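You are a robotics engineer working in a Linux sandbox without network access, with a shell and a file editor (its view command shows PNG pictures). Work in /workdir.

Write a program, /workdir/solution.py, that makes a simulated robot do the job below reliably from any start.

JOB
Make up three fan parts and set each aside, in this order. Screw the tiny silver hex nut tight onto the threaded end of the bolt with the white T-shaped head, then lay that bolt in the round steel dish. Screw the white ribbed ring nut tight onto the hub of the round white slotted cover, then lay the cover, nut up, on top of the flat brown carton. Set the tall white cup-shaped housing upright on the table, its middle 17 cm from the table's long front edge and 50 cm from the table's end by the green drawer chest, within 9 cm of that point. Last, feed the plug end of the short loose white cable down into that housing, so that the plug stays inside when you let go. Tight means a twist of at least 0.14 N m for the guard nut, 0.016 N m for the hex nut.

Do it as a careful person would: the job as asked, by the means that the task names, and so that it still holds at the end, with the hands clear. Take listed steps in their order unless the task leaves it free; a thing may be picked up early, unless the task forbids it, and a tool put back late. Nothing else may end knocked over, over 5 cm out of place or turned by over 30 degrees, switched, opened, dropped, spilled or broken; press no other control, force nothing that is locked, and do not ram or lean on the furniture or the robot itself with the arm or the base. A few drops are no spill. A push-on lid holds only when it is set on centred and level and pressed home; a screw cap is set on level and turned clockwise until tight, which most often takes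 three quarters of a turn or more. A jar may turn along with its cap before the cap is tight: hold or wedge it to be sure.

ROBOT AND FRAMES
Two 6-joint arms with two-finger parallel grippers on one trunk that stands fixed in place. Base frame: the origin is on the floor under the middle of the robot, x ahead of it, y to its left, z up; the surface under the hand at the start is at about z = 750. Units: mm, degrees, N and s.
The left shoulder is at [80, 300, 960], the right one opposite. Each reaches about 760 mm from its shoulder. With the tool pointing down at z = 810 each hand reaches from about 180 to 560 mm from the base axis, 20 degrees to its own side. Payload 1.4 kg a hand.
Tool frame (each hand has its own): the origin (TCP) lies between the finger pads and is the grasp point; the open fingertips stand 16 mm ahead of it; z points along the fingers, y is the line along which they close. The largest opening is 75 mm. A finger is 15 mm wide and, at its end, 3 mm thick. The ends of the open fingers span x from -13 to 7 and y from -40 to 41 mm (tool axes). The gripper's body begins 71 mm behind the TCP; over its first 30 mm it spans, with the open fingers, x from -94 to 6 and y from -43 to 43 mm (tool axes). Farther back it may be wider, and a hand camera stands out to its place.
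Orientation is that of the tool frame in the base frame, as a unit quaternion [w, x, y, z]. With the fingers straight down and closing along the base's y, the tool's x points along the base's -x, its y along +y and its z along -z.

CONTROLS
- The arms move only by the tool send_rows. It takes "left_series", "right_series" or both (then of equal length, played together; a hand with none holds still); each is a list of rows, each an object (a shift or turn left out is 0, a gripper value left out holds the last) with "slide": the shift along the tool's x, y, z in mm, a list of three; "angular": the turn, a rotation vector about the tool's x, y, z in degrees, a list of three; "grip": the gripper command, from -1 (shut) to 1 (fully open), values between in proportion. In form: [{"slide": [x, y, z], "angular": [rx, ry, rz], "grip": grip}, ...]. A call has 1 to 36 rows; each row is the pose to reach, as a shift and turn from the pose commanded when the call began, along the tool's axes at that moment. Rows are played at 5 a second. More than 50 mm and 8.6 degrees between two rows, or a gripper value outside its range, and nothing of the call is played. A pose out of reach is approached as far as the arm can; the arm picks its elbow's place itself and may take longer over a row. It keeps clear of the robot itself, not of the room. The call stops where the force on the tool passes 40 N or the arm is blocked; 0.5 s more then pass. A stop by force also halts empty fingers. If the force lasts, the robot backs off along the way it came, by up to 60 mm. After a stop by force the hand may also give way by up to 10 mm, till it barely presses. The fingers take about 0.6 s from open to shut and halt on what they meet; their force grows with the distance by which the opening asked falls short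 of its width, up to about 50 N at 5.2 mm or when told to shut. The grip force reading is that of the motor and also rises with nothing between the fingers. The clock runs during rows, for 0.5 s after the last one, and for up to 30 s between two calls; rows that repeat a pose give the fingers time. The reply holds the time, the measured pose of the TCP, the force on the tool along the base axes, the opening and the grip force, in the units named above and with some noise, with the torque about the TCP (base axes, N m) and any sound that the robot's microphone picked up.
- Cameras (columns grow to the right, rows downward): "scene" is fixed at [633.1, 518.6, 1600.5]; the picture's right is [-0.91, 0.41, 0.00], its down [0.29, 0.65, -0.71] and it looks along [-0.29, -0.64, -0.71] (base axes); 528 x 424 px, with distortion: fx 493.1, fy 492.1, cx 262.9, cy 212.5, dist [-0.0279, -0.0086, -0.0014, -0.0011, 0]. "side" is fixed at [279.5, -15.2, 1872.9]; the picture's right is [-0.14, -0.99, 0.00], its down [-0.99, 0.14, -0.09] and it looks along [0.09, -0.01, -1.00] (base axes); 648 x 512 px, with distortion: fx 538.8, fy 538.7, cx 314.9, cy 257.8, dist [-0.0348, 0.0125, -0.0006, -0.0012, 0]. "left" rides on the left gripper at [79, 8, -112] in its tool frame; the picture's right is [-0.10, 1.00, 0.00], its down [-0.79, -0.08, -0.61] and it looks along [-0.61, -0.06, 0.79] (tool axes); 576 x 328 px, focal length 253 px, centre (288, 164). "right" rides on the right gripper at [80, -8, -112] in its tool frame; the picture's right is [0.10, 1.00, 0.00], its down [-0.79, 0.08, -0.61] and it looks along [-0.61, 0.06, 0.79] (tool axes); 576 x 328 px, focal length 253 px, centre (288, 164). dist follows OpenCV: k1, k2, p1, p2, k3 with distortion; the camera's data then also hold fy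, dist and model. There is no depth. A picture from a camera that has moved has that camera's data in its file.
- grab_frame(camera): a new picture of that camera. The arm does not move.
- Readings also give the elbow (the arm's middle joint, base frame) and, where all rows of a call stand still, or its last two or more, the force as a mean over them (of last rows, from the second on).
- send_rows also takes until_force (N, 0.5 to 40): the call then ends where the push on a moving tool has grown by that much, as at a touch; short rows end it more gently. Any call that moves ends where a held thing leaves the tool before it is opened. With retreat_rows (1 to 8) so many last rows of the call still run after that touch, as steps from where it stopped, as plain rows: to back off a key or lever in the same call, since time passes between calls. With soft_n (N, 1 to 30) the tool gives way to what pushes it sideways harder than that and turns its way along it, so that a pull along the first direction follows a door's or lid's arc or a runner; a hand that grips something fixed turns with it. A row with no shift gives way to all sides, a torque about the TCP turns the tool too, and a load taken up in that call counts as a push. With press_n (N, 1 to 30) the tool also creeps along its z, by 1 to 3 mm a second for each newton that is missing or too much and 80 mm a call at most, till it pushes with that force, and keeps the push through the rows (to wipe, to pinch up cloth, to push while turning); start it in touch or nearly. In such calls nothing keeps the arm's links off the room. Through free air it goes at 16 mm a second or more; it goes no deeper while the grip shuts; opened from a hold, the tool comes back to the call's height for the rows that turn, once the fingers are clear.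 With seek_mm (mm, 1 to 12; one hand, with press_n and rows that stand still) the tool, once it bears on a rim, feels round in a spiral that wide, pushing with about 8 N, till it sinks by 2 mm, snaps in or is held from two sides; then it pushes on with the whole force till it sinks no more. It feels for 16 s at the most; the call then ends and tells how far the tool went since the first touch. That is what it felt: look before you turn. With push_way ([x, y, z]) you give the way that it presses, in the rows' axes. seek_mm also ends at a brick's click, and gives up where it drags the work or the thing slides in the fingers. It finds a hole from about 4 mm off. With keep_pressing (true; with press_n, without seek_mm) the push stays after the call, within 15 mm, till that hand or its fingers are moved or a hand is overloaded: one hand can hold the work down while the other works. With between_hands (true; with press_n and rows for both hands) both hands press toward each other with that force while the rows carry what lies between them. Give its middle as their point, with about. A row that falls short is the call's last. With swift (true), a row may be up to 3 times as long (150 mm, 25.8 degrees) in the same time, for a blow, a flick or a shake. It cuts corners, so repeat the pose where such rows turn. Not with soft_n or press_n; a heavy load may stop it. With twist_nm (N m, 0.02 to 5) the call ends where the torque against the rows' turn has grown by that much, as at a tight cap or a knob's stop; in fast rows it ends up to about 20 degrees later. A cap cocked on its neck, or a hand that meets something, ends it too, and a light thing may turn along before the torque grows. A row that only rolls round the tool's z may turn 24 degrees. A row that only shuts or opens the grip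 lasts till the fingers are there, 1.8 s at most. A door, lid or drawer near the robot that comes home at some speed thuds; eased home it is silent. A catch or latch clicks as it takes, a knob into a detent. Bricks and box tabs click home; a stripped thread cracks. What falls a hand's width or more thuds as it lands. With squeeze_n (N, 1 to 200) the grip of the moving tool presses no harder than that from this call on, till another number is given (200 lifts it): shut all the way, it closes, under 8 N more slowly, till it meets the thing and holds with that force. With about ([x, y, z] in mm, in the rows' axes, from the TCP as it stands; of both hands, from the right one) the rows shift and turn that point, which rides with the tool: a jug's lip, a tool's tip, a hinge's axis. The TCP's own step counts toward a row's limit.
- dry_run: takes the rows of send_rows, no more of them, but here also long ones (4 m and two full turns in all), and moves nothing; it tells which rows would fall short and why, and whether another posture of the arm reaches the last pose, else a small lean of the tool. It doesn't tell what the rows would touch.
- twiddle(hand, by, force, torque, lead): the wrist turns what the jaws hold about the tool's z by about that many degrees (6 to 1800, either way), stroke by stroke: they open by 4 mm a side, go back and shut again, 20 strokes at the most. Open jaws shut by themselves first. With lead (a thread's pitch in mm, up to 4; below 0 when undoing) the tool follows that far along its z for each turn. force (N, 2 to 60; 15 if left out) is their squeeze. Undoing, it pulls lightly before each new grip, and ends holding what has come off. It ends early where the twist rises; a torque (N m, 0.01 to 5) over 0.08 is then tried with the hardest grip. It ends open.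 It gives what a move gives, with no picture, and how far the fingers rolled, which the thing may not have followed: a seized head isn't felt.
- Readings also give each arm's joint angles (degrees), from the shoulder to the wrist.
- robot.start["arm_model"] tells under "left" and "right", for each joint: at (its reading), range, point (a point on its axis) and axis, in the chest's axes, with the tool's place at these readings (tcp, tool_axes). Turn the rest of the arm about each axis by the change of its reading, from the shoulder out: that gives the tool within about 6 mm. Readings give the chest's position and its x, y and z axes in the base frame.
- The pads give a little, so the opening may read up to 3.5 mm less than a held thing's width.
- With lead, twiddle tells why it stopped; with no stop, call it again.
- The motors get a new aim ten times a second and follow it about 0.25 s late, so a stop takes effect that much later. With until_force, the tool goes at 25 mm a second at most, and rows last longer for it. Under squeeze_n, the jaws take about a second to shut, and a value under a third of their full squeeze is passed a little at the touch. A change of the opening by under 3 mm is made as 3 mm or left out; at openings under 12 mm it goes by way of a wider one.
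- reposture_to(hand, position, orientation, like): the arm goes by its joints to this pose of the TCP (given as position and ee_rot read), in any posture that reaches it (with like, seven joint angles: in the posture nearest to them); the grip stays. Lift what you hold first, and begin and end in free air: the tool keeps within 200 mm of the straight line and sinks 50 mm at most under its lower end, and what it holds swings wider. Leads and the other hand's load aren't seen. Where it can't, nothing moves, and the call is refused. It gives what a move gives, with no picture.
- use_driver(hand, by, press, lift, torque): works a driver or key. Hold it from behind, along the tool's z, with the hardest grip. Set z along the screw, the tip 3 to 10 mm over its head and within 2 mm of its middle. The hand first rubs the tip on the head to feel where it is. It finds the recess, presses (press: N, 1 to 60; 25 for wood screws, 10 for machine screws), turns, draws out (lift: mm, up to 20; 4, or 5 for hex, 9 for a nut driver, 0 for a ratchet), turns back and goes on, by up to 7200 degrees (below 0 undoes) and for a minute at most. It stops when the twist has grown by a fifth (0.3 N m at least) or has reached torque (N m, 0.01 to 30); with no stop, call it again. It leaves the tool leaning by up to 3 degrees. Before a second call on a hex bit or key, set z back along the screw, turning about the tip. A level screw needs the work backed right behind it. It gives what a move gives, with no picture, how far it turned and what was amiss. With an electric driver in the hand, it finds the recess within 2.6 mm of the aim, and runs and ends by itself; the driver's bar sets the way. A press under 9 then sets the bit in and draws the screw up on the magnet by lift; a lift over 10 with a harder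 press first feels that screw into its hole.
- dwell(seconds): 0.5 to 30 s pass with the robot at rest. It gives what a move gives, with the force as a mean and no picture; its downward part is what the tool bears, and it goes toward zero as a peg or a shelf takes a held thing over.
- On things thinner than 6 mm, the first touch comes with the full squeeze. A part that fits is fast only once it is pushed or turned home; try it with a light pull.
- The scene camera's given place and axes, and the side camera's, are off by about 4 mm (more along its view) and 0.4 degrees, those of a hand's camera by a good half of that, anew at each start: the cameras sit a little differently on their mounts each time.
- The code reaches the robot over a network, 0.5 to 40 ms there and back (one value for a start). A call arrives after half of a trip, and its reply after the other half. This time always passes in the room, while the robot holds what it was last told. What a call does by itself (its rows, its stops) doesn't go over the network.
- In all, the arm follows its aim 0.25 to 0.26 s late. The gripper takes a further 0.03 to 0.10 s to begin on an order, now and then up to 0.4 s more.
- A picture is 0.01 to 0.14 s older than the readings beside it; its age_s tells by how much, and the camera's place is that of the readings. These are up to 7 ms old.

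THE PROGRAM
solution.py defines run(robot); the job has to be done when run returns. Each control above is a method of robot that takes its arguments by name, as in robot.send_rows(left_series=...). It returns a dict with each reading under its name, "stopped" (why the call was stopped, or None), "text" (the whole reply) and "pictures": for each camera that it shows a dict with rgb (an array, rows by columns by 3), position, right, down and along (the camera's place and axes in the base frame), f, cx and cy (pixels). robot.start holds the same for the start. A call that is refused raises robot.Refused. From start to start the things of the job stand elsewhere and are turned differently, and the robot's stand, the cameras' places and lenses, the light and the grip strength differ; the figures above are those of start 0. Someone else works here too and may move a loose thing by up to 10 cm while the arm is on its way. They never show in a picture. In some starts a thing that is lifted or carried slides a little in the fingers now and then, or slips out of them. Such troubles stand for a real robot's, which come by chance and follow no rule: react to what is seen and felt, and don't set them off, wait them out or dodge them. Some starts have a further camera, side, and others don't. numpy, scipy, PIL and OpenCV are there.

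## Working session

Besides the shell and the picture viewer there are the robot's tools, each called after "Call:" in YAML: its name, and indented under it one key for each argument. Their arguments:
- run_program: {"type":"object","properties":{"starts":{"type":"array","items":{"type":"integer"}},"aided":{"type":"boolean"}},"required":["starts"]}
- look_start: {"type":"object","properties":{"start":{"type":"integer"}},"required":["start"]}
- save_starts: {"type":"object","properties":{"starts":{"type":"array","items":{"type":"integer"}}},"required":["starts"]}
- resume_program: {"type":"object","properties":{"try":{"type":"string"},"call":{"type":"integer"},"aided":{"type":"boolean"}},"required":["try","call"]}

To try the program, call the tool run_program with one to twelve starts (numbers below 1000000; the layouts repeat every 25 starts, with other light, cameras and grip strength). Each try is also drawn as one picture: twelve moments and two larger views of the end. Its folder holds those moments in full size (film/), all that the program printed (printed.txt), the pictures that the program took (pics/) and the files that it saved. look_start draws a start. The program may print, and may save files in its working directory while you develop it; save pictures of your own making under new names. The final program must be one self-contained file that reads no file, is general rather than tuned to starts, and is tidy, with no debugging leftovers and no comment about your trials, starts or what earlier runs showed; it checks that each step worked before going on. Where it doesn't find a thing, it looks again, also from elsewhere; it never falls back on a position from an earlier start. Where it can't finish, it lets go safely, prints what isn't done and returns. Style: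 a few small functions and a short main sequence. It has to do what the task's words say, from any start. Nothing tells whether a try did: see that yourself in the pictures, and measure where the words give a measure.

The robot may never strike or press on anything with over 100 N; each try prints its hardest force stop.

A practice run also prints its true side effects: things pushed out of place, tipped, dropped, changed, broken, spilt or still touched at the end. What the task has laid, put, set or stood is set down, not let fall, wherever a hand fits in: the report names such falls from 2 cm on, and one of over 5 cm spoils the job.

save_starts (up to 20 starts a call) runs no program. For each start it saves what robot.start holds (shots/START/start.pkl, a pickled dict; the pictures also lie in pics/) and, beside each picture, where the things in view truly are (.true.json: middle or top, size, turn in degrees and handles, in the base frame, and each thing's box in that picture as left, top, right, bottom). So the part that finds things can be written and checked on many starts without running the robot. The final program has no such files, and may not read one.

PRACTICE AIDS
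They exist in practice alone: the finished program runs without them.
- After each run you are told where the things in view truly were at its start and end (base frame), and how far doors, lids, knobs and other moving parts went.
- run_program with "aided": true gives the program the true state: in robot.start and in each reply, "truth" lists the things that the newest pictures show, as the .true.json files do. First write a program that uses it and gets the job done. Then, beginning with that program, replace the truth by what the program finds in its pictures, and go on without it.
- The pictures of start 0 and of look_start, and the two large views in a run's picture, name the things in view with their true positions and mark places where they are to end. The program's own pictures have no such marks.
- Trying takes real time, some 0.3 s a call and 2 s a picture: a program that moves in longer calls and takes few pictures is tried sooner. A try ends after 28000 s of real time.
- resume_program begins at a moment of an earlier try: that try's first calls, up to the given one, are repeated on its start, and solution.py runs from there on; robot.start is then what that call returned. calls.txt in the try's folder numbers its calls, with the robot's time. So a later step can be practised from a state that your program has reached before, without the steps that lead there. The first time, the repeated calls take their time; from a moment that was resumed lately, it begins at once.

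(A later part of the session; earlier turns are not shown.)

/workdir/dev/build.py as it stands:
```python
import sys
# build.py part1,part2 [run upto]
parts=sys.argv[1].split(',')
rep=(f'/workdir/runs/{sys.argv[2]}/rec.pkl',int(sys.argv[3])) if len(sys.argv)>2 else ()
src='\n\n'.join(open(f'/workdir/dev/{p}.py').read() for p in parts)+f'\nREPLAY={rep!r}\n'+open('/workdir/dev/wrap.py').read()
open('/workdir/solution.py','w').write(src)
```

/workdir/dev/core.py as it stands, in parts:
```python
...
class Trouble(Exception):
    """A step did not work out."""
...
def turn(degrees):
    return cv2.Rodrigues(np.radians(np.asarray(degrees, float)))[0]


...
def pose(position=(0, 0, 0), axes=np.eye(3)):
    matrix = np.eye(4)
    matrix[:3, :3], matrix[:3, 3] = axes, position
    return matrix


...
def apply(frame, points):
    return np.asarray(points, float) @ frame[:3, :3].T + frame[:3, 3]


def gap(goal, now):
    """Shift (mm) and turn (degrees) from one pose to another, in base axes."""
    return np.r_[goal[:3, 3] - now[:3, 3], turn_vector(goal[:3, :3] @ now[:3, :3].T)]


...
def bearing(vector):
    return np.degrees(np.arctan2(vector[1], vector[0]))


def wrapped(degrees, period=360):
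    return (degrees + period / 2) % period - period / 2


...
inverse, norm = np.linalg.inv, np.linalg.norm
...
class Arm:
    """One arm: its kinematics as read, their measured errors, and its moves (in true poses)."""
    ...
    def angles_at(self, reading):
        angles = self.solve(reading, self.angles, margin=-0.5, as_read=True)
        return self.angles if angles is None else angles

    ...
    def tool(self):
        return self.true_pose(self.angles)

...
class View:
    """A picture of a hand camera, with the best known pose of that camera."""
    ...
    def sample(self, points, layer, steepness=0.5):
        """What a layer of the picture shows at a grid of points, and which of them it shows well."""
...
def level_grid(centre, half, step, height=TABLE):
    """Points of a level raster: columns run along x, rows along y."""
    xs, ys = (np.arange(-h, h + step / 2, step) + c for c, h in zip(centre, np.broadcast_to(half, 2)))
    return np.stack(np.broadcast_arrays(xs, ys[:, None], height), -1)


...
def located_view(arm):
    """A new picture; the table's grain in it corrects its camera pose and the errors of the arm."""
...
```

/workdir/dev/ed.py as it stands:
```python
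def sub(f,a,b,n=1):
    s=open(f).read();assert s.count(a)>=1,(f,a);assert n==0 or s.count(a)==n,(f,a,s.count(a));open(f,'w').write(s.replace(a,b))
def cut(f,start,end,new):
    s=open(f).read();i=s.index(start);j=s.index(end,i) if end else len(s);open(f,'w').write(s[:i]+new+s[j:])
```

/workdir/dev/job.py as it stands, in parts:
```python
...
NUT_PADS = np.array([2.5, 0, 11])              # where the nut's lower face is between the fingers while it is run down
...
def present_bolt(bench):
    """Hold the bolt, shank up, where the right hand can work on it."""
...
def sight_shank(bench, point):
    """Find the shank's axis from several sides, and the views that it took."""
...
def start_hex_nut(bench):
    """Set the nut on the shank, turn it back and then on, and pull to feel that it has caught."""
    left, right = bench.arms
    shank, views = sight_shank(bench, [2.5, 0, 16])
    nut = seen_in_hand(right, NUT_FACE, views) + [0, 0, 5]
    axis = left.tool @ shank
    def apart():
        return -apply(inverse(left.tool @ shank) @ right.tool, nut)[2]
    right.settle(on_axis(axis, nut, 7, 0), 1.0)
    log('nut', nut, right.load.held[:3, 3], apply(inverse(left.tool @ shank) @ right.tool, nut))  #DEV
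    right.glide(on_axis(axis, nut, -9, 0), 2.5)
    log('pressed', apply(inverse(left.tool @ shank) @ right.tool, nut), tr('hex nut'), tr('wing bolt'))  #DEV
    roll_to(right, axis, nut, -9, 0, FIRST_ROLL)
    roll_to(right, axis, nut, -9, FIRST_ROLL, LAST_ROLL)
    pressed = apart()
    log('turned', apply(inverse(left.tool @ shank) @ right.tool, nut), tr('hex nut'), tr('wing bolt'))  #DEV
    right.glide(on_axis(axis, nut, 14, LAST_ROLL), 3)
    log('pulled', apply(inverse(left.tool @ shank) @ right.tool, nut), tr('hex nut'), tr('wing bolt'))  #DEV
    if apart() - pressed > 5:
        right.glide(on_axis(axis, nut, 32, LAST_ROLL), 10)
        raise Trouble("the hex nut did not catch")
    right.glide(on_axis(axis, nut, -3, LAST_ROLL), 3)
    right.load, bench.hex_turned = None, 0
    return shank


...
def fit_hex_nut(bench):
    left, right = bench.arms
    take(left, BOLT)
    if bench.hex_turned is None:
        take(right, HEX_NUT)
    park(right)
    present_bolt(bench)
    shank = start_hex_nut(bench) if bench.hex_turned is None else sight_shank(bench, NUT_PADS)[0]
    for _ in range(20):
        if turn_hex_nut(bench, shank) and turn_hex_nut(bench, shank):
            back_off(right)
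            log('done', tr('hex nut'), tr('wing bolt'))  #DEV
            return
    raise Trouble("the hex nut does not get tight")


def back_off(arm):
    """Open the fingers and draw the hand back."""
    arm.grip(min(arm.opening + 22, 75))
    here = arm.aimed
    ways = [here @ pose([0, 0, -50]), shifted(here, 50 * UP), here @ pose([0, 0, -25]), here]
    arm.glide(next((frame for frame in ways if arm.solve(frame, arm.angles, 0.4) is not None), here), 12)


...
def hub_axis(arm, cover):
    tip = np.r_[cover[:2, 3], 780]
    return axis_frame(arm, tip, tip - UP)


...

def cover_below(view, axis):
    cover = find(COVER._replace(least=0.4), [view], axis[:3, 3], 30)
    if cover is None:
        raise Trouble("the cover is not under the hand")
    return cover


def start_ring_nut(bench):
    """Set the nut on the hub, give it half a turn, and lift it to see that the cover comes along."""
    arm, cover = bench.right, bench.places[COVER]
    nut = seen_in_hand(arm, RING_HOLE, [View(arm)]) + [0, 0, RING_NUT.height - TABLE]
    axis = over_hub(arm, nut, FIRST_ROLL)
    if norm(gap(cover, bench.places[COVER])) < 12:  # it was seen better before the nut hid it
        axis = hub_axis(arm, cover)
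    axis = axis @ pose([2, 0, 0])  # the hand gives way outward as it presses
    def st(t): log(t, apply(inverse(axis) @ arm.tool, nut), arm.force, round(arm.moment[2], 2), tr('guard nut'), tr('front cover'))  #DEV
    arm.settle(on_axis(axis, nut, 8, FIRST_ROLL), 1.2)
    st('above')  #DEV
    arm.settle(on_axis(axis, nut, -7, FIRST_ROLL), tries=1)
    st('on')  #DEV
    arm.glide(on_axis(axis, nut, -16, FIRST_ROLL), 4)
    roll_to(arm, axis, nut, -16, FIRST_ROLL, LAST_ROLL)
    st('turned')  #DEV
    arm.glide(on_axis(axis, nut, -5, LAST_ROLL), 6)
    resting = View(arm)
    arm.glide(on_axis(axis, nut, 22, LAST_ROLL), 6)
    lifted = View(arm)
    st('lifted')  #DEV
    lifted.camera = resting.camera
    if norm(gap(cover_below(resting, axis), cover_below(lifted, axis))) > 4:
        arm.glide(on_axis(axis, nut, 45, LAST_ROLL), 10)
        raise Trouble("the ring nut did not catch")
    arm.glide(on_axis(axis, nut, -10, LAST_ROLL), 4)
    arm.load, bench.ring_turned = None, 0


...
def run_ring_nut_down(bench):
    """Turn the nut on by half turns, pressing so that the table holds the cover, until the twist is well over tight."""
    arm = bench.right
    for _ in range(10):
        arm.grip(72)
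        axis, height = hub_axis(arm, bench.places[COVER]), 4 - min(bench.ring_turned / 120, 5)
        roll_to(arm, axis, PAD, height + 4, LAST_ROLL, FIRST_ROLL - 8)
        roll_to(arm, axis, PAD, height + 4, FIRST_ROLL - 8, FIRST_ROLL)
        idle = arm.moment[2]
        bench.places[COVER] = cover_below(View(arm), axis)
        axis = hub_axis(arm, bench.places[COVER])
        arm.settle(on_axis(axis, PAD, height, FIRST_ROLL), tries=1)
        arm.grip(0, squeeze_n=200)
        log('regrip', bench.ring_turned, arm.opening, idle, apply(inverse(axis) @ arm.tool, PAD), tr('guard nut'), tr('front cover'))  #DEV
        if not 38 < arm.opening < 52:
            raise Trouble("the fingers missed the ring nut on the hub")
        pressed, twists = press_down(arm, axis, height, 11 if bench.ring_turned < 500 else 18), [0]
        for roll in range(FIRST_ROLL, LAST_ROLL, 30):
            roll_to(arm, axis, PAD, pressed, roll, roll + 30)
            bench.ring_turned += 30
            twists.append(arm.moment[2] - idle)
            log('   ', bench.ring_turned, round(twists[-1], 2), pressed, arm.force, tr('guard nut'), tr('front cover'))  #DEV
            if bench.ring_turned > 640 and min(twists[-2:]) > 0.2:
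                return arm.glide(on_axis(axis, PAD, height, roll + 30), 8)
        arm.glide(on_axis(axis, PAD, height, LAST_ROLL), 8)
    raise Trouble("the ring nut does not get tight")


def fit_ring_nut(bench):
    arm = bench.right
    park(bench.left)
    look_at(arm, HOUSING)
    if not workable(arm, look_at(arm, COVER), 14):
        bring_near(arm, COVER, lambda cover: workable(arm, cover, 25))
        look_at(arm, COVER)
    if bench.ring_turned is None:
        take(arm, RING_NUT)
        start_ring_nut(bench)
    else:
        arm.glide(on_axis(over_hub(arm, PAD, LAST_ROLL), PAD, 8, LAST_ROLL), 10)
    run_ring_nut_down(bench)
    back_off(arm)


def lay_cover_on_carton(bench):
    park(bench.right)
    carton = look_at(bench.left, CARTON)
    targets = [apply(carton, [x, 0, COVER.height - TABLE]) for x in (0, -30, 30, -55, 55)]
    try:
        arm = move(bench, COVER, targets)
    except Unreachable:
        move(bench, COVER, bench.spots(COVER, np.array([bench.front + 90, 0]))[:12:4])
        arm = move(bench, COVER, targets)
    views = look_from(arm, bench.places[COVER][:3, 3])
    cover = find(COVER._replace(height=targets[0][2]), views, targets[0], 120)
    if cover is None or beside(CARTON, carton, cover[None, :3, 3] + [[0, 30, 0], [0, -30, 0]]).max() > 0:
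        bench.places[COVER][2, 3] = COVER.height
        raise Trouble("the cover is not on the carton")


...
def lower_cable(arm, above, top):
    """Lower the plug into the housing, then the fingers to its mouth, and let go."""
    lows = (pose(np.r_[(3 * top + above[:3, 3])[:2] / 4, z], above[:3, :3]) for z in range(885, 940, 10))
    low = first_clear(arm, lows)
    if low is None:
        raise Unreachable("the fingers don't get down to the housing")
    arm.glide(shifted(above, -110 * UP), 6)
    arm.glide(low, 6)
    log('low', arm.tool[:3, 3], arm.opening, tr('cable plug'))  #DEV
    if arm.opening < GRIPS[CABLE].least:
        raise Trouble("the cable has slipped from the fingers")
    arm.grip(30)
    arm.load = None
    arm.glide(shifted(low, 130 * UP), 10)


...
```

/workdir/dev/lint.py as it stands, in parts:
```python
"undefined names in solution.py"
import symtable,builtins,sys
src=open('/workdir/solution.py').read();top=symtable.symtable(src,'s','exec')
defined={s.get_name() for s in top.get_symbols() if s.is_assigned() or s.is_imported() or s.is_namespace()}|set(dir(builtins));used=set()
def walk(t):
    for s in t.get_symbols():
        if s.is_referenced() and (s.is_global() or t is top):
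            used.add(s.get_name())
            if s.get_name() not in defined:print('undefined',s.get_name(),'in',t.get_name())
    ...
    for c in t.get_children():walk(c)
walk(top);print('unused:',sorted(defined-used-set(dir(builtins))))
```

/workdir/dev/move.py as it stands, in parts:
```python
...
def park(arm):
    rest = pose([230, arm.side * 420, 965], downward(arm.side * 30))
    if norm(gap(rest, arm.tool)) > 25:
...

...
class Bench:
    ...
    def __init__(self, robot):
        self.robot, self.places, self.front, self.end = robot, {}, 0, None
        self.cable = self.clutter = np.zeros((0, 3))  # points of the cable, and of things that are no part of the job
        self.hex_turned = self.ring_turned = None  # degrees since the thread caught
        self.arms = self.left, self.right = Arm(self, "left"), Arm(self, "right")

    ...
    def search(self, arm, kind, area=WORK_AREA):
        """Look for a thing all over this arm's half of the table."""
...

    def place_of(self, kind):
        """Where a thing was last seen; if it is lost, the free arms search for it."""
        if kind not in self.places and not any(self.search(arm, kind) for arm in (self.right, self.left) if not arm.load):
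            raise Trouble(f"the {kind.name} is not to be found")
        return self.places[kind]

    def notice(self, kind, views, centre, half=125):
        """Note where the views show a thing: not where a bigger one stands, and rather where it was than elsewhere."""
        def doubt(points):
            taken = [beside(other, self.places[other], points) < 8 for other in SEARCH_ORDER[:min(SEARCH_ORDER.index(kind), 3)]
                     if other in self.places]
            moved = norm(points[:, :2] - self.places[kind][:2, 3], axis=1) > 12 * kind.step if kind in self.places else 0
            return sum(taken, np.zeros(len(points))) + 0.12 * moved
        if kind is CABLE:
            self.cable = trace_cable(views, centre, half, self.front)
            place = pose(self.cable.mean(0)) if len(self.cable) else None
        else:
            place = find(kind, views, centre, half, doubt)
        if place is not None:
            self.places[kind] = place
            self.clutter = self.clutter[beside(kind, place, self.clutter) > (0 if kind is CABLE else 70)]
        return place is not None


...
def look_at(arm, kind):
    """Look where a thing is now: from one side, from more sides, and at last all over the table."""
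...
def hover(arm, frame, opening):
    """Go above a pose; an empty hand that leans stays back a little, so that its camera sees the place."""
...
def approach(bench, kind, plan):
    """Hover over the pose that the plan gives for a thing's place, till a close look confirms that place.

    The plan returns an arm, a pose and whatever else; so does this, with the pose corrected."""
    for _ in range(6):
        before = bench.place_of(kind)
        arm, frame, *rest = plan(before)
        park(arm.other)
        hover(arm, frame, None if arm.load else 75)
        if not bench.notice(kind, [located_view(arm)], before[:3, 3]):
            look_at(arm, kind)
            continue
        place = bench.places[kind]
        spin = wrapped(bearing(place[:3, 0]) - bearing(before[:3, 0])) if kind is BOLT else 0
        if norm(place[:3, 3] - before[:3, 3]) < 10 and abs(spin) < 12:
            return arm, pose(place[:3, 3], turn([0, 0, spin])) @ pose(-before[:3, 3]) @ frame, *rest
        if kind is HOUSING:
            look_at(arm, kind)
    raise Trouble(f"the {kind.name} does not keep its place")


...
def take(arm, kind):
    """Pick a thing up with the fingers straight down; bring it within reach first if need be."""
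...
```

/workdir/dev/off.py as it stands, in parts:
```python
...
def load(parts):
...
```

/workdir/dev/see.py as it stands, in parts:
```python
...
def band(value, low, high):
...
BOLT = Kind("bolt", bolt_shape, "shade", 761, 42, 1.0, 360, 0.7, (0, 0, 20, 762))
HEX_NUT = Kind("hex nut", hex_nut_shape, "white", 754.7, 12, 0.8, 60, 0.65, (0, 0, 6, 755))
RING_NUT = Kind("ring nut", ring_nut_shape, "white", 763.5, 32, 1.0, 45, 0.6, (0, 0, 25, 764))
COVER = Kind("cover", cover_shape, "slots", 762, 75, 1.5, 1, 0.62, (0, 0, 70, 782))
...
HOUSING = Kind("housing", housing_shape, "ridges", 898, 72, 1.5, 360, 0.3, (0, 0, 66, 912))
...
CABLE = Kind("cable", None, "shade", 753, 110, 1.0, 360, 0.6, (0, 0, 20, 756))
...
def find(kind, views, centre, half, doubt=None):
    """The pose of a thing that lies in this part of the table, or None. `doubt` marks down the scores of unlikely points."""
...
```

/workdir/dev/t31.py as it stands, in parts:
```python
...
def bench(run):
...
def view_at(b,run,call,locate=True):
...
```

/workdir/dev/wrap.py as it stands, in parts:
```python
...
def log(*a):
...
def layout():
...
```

View /workdir/v/a.png

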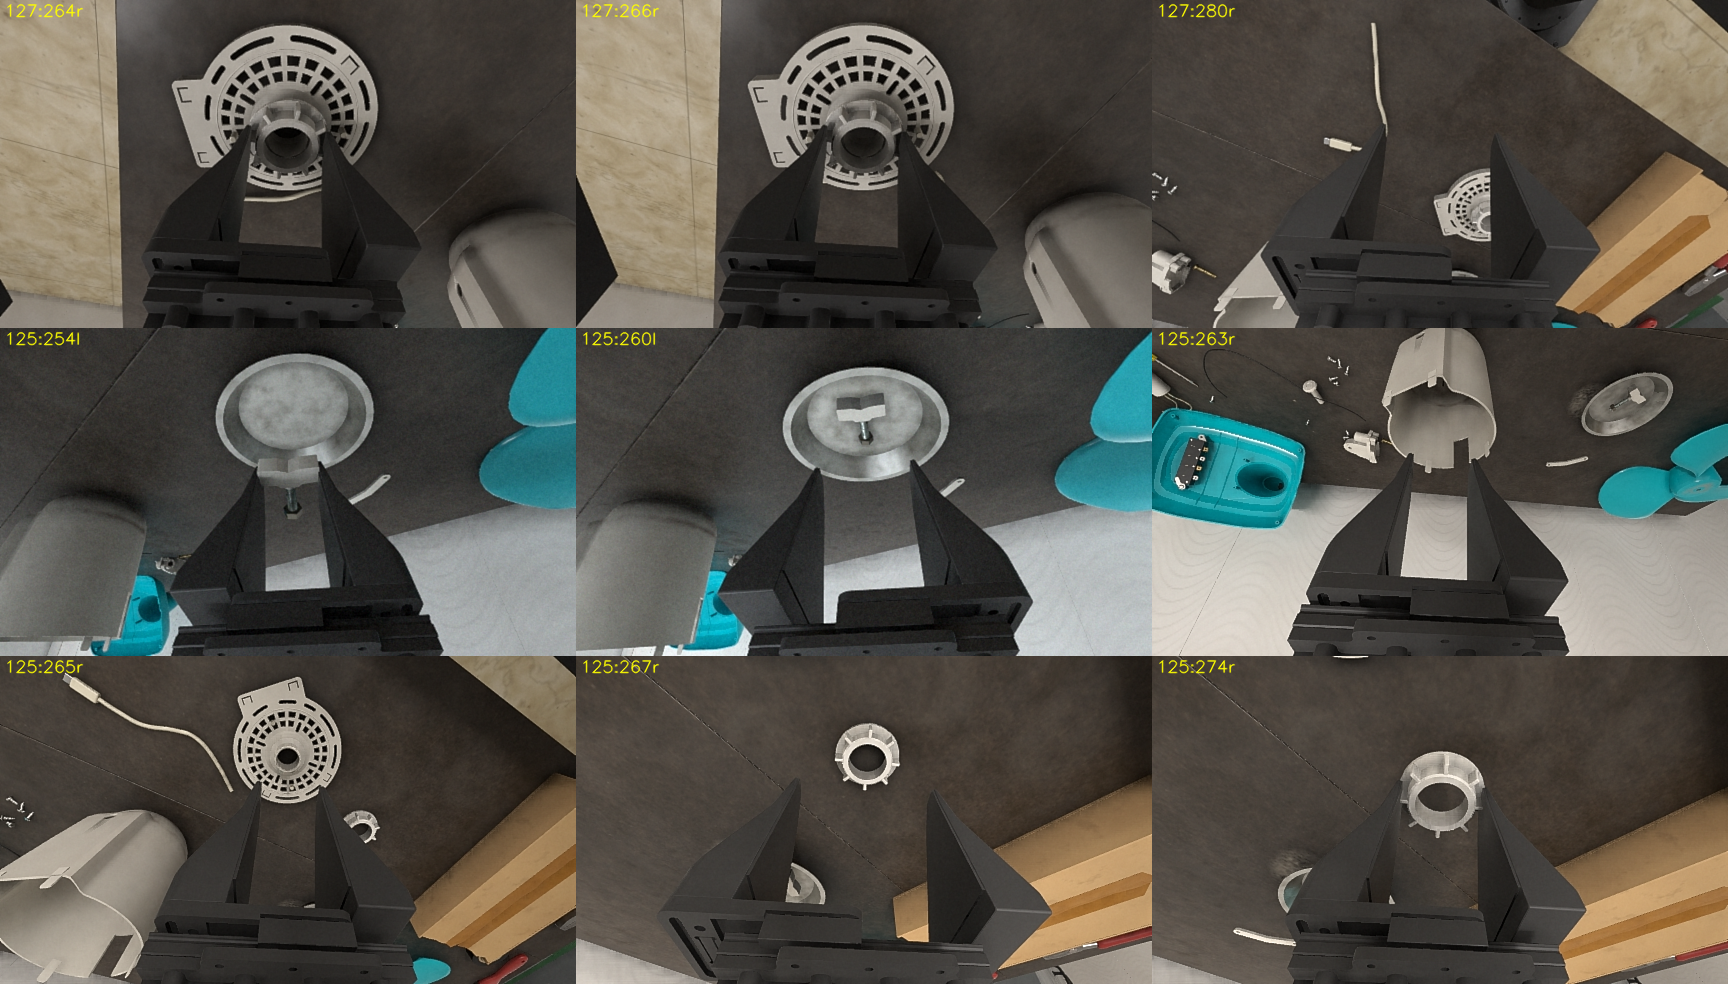

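```bash
cd /workdir/dev; cat > t41.py <<'E'
import re,glob,ast,numpy as np
np.set_printoptions(precision=1,suppress=True,linewidth=200)
for f in sorted(glob.glob('../runs/03[01]_*/out.txt')):
    L=open(f).read().splitlines()
    for i,l in enumerate(L):
        if '] above' in l:
            out=[]
            for m in L[i:i+3]:
                t=re.findall(r'\(\[[^)]*\)',m);t=[ast.literal_eval(x) for x in t]
                if len(t)<2: out.append(None);continue
                d=np.subtract(t[0][0],t[1][0]);o=np.array(t[1][0][:2])-[80,-300];o/=np.linalg.norm(o)
                out.append(np.array([d[:2]@o,d[:2]@[-o[1],o[0]],t[0][0][2],t[0][2]]))
            hole=[x for x in L[i-8:i] if "hole" in x or 'holding ring' in x]
            print(f[8:20],*out,'MISS' if any('not catch' in x for x in L[i:i+9]) else '',[h.split('] ',1)[1][-30:] for h in hole])
E
python3 t41.py
```

```text
030_start103 [ -1.1  -4.3 796.    0. ] [  2.4  -3.3 788.    1. ] [ -1.8  -3.7 784.    0. ]  ['holding ring nut 44.4']
030_start106 [ -6.1  -0.6 795.    1. ] [ -2.    0.1 788.    0. ] [ -4.9   1.3 784.    0. ]  ['holding ring nut 44.5']
030_start107 [  3.2   4.4 796.    1. ] [  6.3   4.6 788.    1. ] [  3.6   2.2 784.    0. ]  ['holding ring nut 44.4']
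030_start118 [  5.5   8.6 796.    1. ] [  9.    9.4 788.    1. ] [  2.7   4.3 783.    0. ]  ['holding ring nut 45.7']
030_start119 [ -3.2  -4.  795.    1. ] [  0.4  -3.6 788.    2. ] [  5.2 -13.9 788.    1. ] MISS ['holding ring nut 45.4']
030_start119 [ -3.2  -1.7 795.    1. ] [  1.3  -1.8 788.    1. ] [ -3.1  -4.  784.    1. ]  ['holding ring nut 45.6']
030_start136 [  0.1  13.4 794.    0. ] [  3.7  13.8 788.    1. ] [  0.5   5.4 783.    0. ]  ['holding ring nut 44.5']
030_start142 [  2.2  -0.6 796.    0. ] [  5.7  -1.  788.    1. ] [  3.2  -4.  783.    0. ]  ['holding ring nut 45.0']
031_start125 [ -0.4  -0.9 793.    1. ] [  4.3   2.5 784.    0. ] [  4.9   1.2 783.    0. ]  ['holding ring nut 45.3', ' [368.28 -52.84 763.5 ] 0 0.81']
031_start127 [  3.1   1.9 795.    3. ] [  6.7   2.4 788.    3. ] [  5.4  -0.3 783.    0. ] MISS ['holding ring nut 45.0', ' [434.13 -47.96 763.5 ] 0 0.79']
031_start129 [ -5.4  -6.6 795.    1. ] [ -3.2  -6.3 788.    1. ] [ -1.6  -4.7 783.    0. ]  ['holding ring nut 45.1', 'e [385.85 -47.96 763.5 ] 0 0.8']
031_start130 [  5.4   4.  796.    1. ] [  6.3   3.6 788.    1. ] [  4.    3.6 784.    0. ]  ['holding ring nut 43.5', ' [429.34   3.86 763.5 ] 0 0.65']
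031_start134 [ -7.3   0.5 793.    1. ] [ -2.8   1.  788.    2. ] [  1.5  -4.8 788.    1. ] MISS ['holding ring nut 45.8', ' [444.73   0.82 763.5 ] 0 0.81']
031_start134 [ -6.9   1.4 793.    0. ] [ -3.8   1.4 788.    1. ] [ -4.7   1.7 784.    0. ]  ['holding ring nut 45.8', ' [448.86   2.94 763.5 ] 0 0.63']
031_start135 [ -0.2   5.4 796.    1. ] [  3.    5.3 788.    1. ] [  3.2   3.1 783.    0. ]  ['holding ring nut 44.4', ' [439.69 -53.23 763.5 ] 0 0.84']
031_start146 [  1.3   0.6 795.    1. ] [  5.4   0.2 788.    1. ] [  4.4  -2.7 784.    1. ]  ['holding ring nut 43.7', ' [479.48 -51.91 763.5 ] 0 0.73']
```

```bash
cd /workdir/runs; grep -v "located\|^\[[0-9]* [0-9]*s\]     " 031_start146/out.txt | sed -n '/done/,$p' | cut -c1-200 | grep -v regrip | head -70
```

```text
[250 597s] done ([367.0, -133.0, 890.0], 170.0, 17) ([364.0, -129.0, 873.0], 35.0, 17)
[253 608s] dish [670.34  -7.89 768.  ] 0 0.68
[255 612s] set down bolt [ 1.54  1.28 -6.96 -0.12  0.09  0.19] [-7.9  2.9  4.7]
[259 617s] dish [672.25  -7.61 768.  ] 0 0.36
[261 620s] dish [664.62  -6.27 768.  ] 0 0.84
[261 620s] contrast 1.474574003219605
[264 630s] housing [ 642.59 -222.77  898.  ] 203.0 0.66
[266 633s] cover [ 477.48 -157.42  762.  ] 0 0.88
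[268 637s] cover [ 478.58 -158.04  762.  ] 0 0.84
[273 649s] landed [-2.13  0.27 -2.62]
[274 651s] holding cover 26.1
[276 655s] TROUBLE fit_ring_nut stopped in row 6 (right hand): the held thing left the tool; the commanded pose is now the measured one
[284 671s] housing [ 643.   -222.25  898.  ] 203.0 0.63
[286 675s] cover [ 471.52 -159.14  762.  ] 0 0.87
[288 679s] cover [ 472.59 -159.82  762.  ] 0 0.85
[292 689s] landed [-1.02  0.48 -0.88]
[293 691s] holding cover 26.1
[297 699s] set down cover [-2.67  0.56  0.07 -0.25  0.84  0.42] [1.  1.4 1.5]
[302 706s] cover [ 440.63 -170.43  762.  ] 0 0.88
[304 711s] ring nut [484.6  -54.33 763.5 ] 0.0 0.81
[309 724s] landed [-0.89 -1.02 -1.76]
[310 726s] holding ring nut 43.7
[312 728s] ring nut's hole [479.48 -51.91 763.5 ] 0 0.73
[314 731s] cover [ 442.47 -173.72  762.  ] 0 0.76
[315 736s] above [ 0.3   0.17 -6.85] [2.3 1.  0.2] -0.01 ([443.0, -168.0, 795.0], -80.0, 1) ([442.0, -169.0, 765.0], -178.0, 0)
[316 739s] on [-3.05  0.    0.64] [-3.4 -1.   2.3] -0.05 ([447.0, -167.0, 788.0], -80.0, 1) ([442.0, -169.0, 765.0], -178.0, 0)
[318 746s] turned [-2.14  0.15  5.21] [1.3 0.6 5.2] 0.1 ([445.0, -169.0, 784.0], 101.0, 1) ([440.0, -168.0, 766.0], 180.0, 1)
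[322 749s] lifted [  4.97   0.96 -13.26] [-0.1 -0.2 -2.5] 0.03 ([438.0, -170.0, 801.0], 100.0, 1) ([433.0, -170.0, 784.0], 180.0, 1)
[322 749s] cover [ 437.8  -165.32  762.  ] 0 0.61
[322 749s] cover [ 437.46 -165.39  762.  ] 0 0.62
[327 760s] cover [ 439.29 -168.54  762.  ] 0 0.71
[344 788s] cover [ 437.14 -166.55  762.  ] 0 0.73
[361 816s] cover [ 437.68 -165.74  762.  ] 0 0.76
[378 844s] cover [ 438.69 -164.7   762.  ] 0 0.77
[399 877s] carton [470.95 164.77 800.  ] -1.5 0.92
[402 886s] cover [ 443.41 -165.27  762.  ] 0 0.82
[407 899s] landed [-1.17 -0.1   0.02]
[408 900s] holding cover 43.7
[410 905s] TROUBLE lay_cover_on_carton stopped in row 7 (right hand): the held thing left the tool; the commanded pose is now the measured one
[420 921s] carton [474.15 163.2  800.  ] -1.5 0.93
[422 926s] cover [468.81 -88.27 762.  ] 0 0.81
[425 938s] cover [468.53 -88.68 762.  ] 0 0.81
[429 948s] landed [-0.25 -0.71 -1.75]
[430 950s] holding cover 45.2
[434 960s] set down cover [-0.63 -0.41 -0.57 -0.52  0.4   0.02] [1.5 1.6 2.2]
[439 967s] cover [416.43 160.92 812.  ] 0 0.83
[441 972s] housing [ 642.53 -222.74  898.  ] 217.0 0.64
[443 976s] housing [ 641.6  -222.76  898.  ] 204.5 0.57
[447 986s] landed [1.18 0.32 3.29]
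[448 988s] holding housing 3.5
[452 998s] set down housing [-0.21 -0.39 -0.67 -0.52  0.3   0.05] [1.8 1.2 2.5]
[457 1005s] housing [450.53 -57.19 898.  ] 220.0 0.57
[459 1009s] housing [451.52 -56.09 898.  ] 218.5 0.57
[462 1014s] line 42 [ 390.92 -365.92  753.  ] [ 371.71 -556.42  753.  ] 11.7 [5.86 5.99]
[464 1020s] cable there [-6 -5 -4 -3 -2 -1  0  1  2  3  4  5  6]
[467 1028s] landed [ 0.16 -1.2  -1.4 ]
[468 1030s] holding cable 9.8
[472 1039s] set down cable [-2.6  -0.55 -1.12 -0.15  0.48  0.12] [-0.8 -1.   5.2]
[478 1048s] line 42 [ 419.07 -259.27  753.  ] [ 409.64 -449.57  753.  ] 11.4 [5.91 6.08]
[480 1053s] cable there [-2 -1  0  1  2  3]
[484 1064s] landed [-1.76  0.36 -1.6 ]
[485 1066s] holding cable 2.3
[495 1081s] plug tip 1029 [ 430.8  -363.29  945.43] [ 3.11  1.19 -0.  ] [ 404.81 -409.68 1100.43] ([436.0, -368.0, 958.0], -111.0, 91)
[498 1086s] over 34 [ 451.52  -56.09 1102.  ] ([459.0, -60.0, 960.0], -64.0, 92) ([451.0, -57.0, 831.0], -149.0, 0)
[498 1086s] housing [447.12 -56.18 898.  ] 210.0 0.59
[500 1096s] low [458.78 -67.   891.06] 2.3 ([456.0, -24.0, 773.0], 30.0, 53)
[504 1106s] housing [449.83 -57.33 898.  ] 204.5 0.47
[523 1154s] end ([456.0, -29.0, 773.0], 0.0, 52) ([451.0, -57.0, 831.0], -149.0, 0)
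```

```bash
cd /workdir/dev; cat > t42.py <<'E'
import re,glob,pickle,numpy as np,cv2
for f in sorted(glob.glob('../runs/03[01]_*/out.txt')):
    L=open(f).read().splitlines();calls=None
    for i,l in enumerate(L):
        if '] lifted' in l:
            n=int(l[1:].split()[0])
            if calls is None: calls=pickle.load(open(f.replace('out.txt','rec.pkl'),'rb'))[1]
            a,b=[np.log(np.float32(calls[k-1][2]['pictures']['right']['rgb']).mean(2)+10) for k in (n-2,n)]
            out=[]
            for s in (0.01,1.5):
                A,B=[cv2.GaussianBlur(x,(0,0),s)[45:95,235:345] for x in (a,b)]
                out.append(np.corrcoef(A.ravel(),B.ravel())[0,1].round(2))
            print(f[8:20],n,out,'MISS' if any('not catch' in x for x in L[i:i+5]) else '')
E
python3 t42.py
```

```text
030_start103 280 [np.float64(0.99), np.float64(1.0)] 
030_start106 308 [np.float64(0.99), np.float64(0.99)] 
030_start107 286 [np.float64(0.99), np.float64(0.99)] 
030_start118 266 [np.float64(0.99), np.float64(0.99)] 
030_start119 290 [np.float64(0.01), np.float64(0.03)] MISS
030_start119 364 [np.float64(0.99), np.float64(0.99)] 
030_start136 284 [np.float64(0.99), np.float64(1.0)] 
030_start142 284 [np.float64(0.99), np.float64(0.99)] 
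031_start125 287 [np.float64(0.99), np.float64(0.99)] 
031_start127 266 [np.float64(0.98), np.float64(0.99)] MISS
031_start129 272 [np.float64(0.98), np.float64(0.99)] 
031_start130 305 [np.float64(1.0), np.float64(1.0)] 
031_start134 270 [np.float64(-0.01), np.float64(0.02)] MISS
031_start134 306 [np.float64(0.99), np.float64(1.0)] 
031_start135 273 [np.float64(0.99), np.float64(0.99)] 
031_start146 322 [np.float64(0.99), np.float64(1.0)] 
```

```bash
cd /workdir/dev; cat > e_9.py <<'E'
from ed import *
cut('job.py','def cover_below','def start_ring_nut','''def cover_unmoved(before, after, axis):
    """Whether two pictures of a hand's camera show the cover's slots at the same place."""
    after.camera = before.camera
    grid = level_grid(axis[:2, 3], 50, 1, COVER.height)
    (first, seen), (second, _) = before.sample(grid, "shade"), after.sample(grid, "shade")
    seen &= band(norm((grid - axis[:3, 3])[..., :2], axis=2), 28, 48)
    log('likeness', seen.sum(), np.corrcoef(first[seen], second[seen])[0, 1])  #DEV
    return np.corrcoef(first[seen], second[seen])[0, 1] > 0.6


''')
sub('job.py','''    lifted = View(arm)
    st('lifted')  #DEV
    lifted.camera = resting.camera
    if norm(gap(cover_below(resting, axis), cover_below(lifted, axis))) > 4:
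''','''    st('lifted')  #DEV
    if not cover_unmoved(resting, View(arm), axis):
''')
sub('job.py','''        bench.places[COVER] = cover_below(View(arm), axis)
        axis = hub_axis(arm, bench.places[COVER])
''','''        cover = find(COVER._replace(least=0.4), [View(arm)], axis[:3, 3], 30)
        if cover is None:
            raise Trouble("the cover is not under the hand")
        bench.places[COVER], axis = cover, hub_axis(arm, cover)
''')
sub('job.py','''        if not 38 < arm.opening < 52:
            raise''','''        if not 38 < arm.opening < 52:
            bench.ring_turned = 0
            raise''') if 0 else None
sub('job.py','''    if bench.ring_turned is None:
        take(arm, RING_NUT)''','''    if not bench.ring_turned and bench.finds(RING_NUT):
        take(arm, RING_NUT)''')
sub('job.py','''    arm.load, bench.ring_turned = None, 0
''','''    arm.load = None
''')
sub('job.py','''    take(left, BOLT)
    if bench.hex_turned is None:
        take(right, HEX_NUT)
    park(right)
    present_bolt(bench)
    shank = start_hex_nut(bench) if bench.hex_turned is None else sight_shank(bench, NUT_PADS)[0]
''','''    loose = not bench.hex_turned and bench.finds(HEX_NUT)
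    take(left, BOLT)
    if loose:
        take(right, HEX_NUT)
    park(right)
    present_bolt(bench)
    shank = start_hex_nut(bench) if loose else sight_shank(bench, NUT_PADS)[0]
''')
sub('job.py','''    right.load, bench.hex_turned = None, 0
''','''    right.load = None
''')
sub('move.py','self.hex_turned = self.ring_turned = None  # degrees since the thread caught','self.hex_turned = self.ring_turned = 0  # degrees by which each nut has been run down')
cut('move.py','    def place_of','    def notice','''    def finds(self, kind):
        """Whether a thing's place is known; if it is lost, the free arms search for it."""
        return kind in self.places or any(self.search(arm, kind) for arm in (self.right, self.left) if not arm.load)

    def place_of(self, kind):
        if not self.finds(kind):
            raise Trouble(f"the {kind.name} is not to be found")
        return self.places[kind]

''')
cut('move.py','''        if not bench.notice(kind, [located_view(arm)], before[:3, 3]):''','''    raise Trouble(f"the {kind.name} does not keep''','''        seen = bench.notice(kind, [located_view(arm)], before[:3, 3])
        place = bench.places[kind] if seen else look_at(arm, kind)
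        spin = wrapped(bearing(place[:3, 0]) - bearing(before[:3, 0])) if kind is BOLT else 0
        if norm(place[:3, 3] - before[:3, 3]) < 10 and abs(spin) < 12:
            frame = pose(place[:3, 3], turn([0, 0, spin])) @ pose(-before[:3, 3]) @ frame
            if not seen:
                hover(arm, frame, None)
            return arm, frame, *rest
        if seen and kind is HOUSING:
            look_at(arm, kind)
''')
sub('job.py','for x in (0, -30, 30, -55, 55)','for x in (0, -20, 20, -40, 40)')
E
python3 e_9.py; cat > t43.py <<'E'
from t31 import *
import t31,sys
for run,ns in (('031_start134',(270,306)),('031_start127',(266,))):
    b,V=bench(run)
    for n in ns:
        a=view_at(b,run,n-2,False);ax=pose(apply(b.right.tool,[2,0,20]));c=view_at(b,run,n,False)
        print(run,n,cover_unmoved(a,c,ax))
E
python3 build.py core,see,move,job; python3 lint.py; cat off.py t21.py | head -60
```

```text
unused local grip in play
unused local errors in cameras
unused local along in centre_line
unused local k in call
unused: ['layout', 'os', 'time', 'zlib']
"offline helpers"
import pickle,types,sys,time,os
sys.path.append('/workdir');from mont import mont
def load(parts):
    g={'log':print}
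    exec('\n'.join(open(f'/workdir/dev/{p}.py').read() for p in parts.split(',')),g);g['np'].set_printoptions(precision=2,suppress=True,linewidth=170);return g
def replay_views(g,run,upto=None):
    start,calls=pickle.load(open(f'/workdir/runs/{run}/rec.pkl','rb'))
    r=types.SimpleNamespace(start=start);b=types.SimpleNamespace(robot=r,front=0);A={n:g['Arm'](b,n) for n in('left','right')};V=[];T={}
    for t in start.get('truth',[]):T[t['name']]=t
    for i,(name,kw,d) in enumerate(calls[:upto]):
        for t in d.get('truth',[]):T[t['name']]=t
        if 'time' in d:
            for a in A.values():a.note(d)
        if name=='grab_frame' and kw['camera'] in A:
            r.grab_frame=lambda camera:d;v=g['View'](A[kw['camera']]);v.truth=dict(T);v.call=i;v.opening=v.arm.opening;V.append(v)
    return A,V
def survey(g,run):
    A,V=replay_views(g,run,38 if run<'01' else 78);V=V if run<'01' else V[6:]
    e,cams,G=pickle.load(open(f'/workdir/dev/cal_{run}.pkl','rb'))
    for v,c in zip(V,cams):v.camera=c
    return A,V
RUNS=['007_start0','007_start3','007_start6','007_start7','007_start19','007_start34']
RUNS2=['021_start0','021_start5','021_start10','021_start23']
from off import *
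g=load('core,see,move,job');globals().update(g)
def cal(run):
    A,V=replay_views(g,run,74);V=V[6:];f=f'/workdir/dev/cal_{run}.pkl'
    if not os.path.exists(f):
        G=calibrate(list(A.values()),V);pickle.dump(({n:a.errors for n,a in A.items()},[v.camera for v in V],G),open(f,'wb'))
    e,c,G=pickle.load(open(f,'rb'))
    for v,k in zip(V,c):v.camera=k
    b=A['left'].bench;b.front,b.end=table_corner(V)
    return A,V,b
if __name__=='__main__':
    A,V,b=cal('024_start9');ims=[]
    for fr in(b.front,0):
        b.front=fr;im,seen=top_view(V,level_grid((270,-310),(100,130),.5,754),'white');ims.append(np.dstack([np.uint8(im*255+60*(1-seen))]*3))
        find(PLUG,V,(251,-361),30)
    cv2.imwrite('/workdir/v/b.png',np.hstack(ims))
```

```bash
cd /workdir/dev; time python3 t43.py 2>&1 | grep "likeness\|031\|Error\|line " | tail
```

```text
line 38 [ 257.93 -363.21  753.  ] [ 307.94 -199.85  753.  ] 7.2 [4.61 4.85]
likeness 3826 0.07042033353355512
031_start134 270 False
likeness 3728 0.9774143513020136
031_start134 306 True
likeness 3886 0.981852693142382
031_start127 266 True
real	0m47.566s
user	0m50.129s
sys	0m1.006s
```

```bash
cd /workdir/dev; cat > x3.py <<'E'
# rehearsal of the recovery: the fingers open by themselves on the way
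PLAN={1:[(BOLT,1),(RING_NUT,1)],3:[(HEX_NUT,1),(HOUSING,2)],6:[('station',3),(CABLE,3)],8:[(HEX_NUT,3),(COVER,2)],
      13:[(BOLT,4),(RING_NUT,2)],14:[(HOUSING,1)],15:[(CABLE,1)],23:[]}
COUNT={}
def due(what):
    COUNT[what]=COUNT.get(what,0)+1
    return (what,COUNT[what]) in PLAN[layout()]
_play=Arm.play
def let_fall(arm,first):
    log('REHEARSED DROP',arm.load.kind.name,arm.tool[:3,3])
    _play(arm,first);_play(arm,first[-1:]*4,min(arm.opening+14,75));_play(arm,first[-1:]*5,0)
    log('   dropped at',arm.tool[:3,3],arm.opening)
    for a in arm.bench.arms:a.adrift=True
    raise Trouble('rehearsed: the held thing left the tool')
def play(arm,postures,opening=None,**o):
    if arm.load and opening is None and len(postures)>4 and due(arm.load.kind):
        let_fall(arm,postures[:len(postures)*2//3])
    _play(arm,postures,opening,**o)
Arm.play=play
_turn=turn_hex_nut
def turn_hex_nut(bench,shank):
    if due('station'):
        back_off(bench.right);let_fall(bench.left,[bench.left.angles_at(bench.left.aim)])
    return _turn(bench,shank)
E
python3 build.py core,see,move,job,x3; python3 lint.py
```

```text
unused local grip in play
unused local errors in cameras
unused local along in centre_line
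unused local k in call
unused: ['os', 'time', 'zlib']
```

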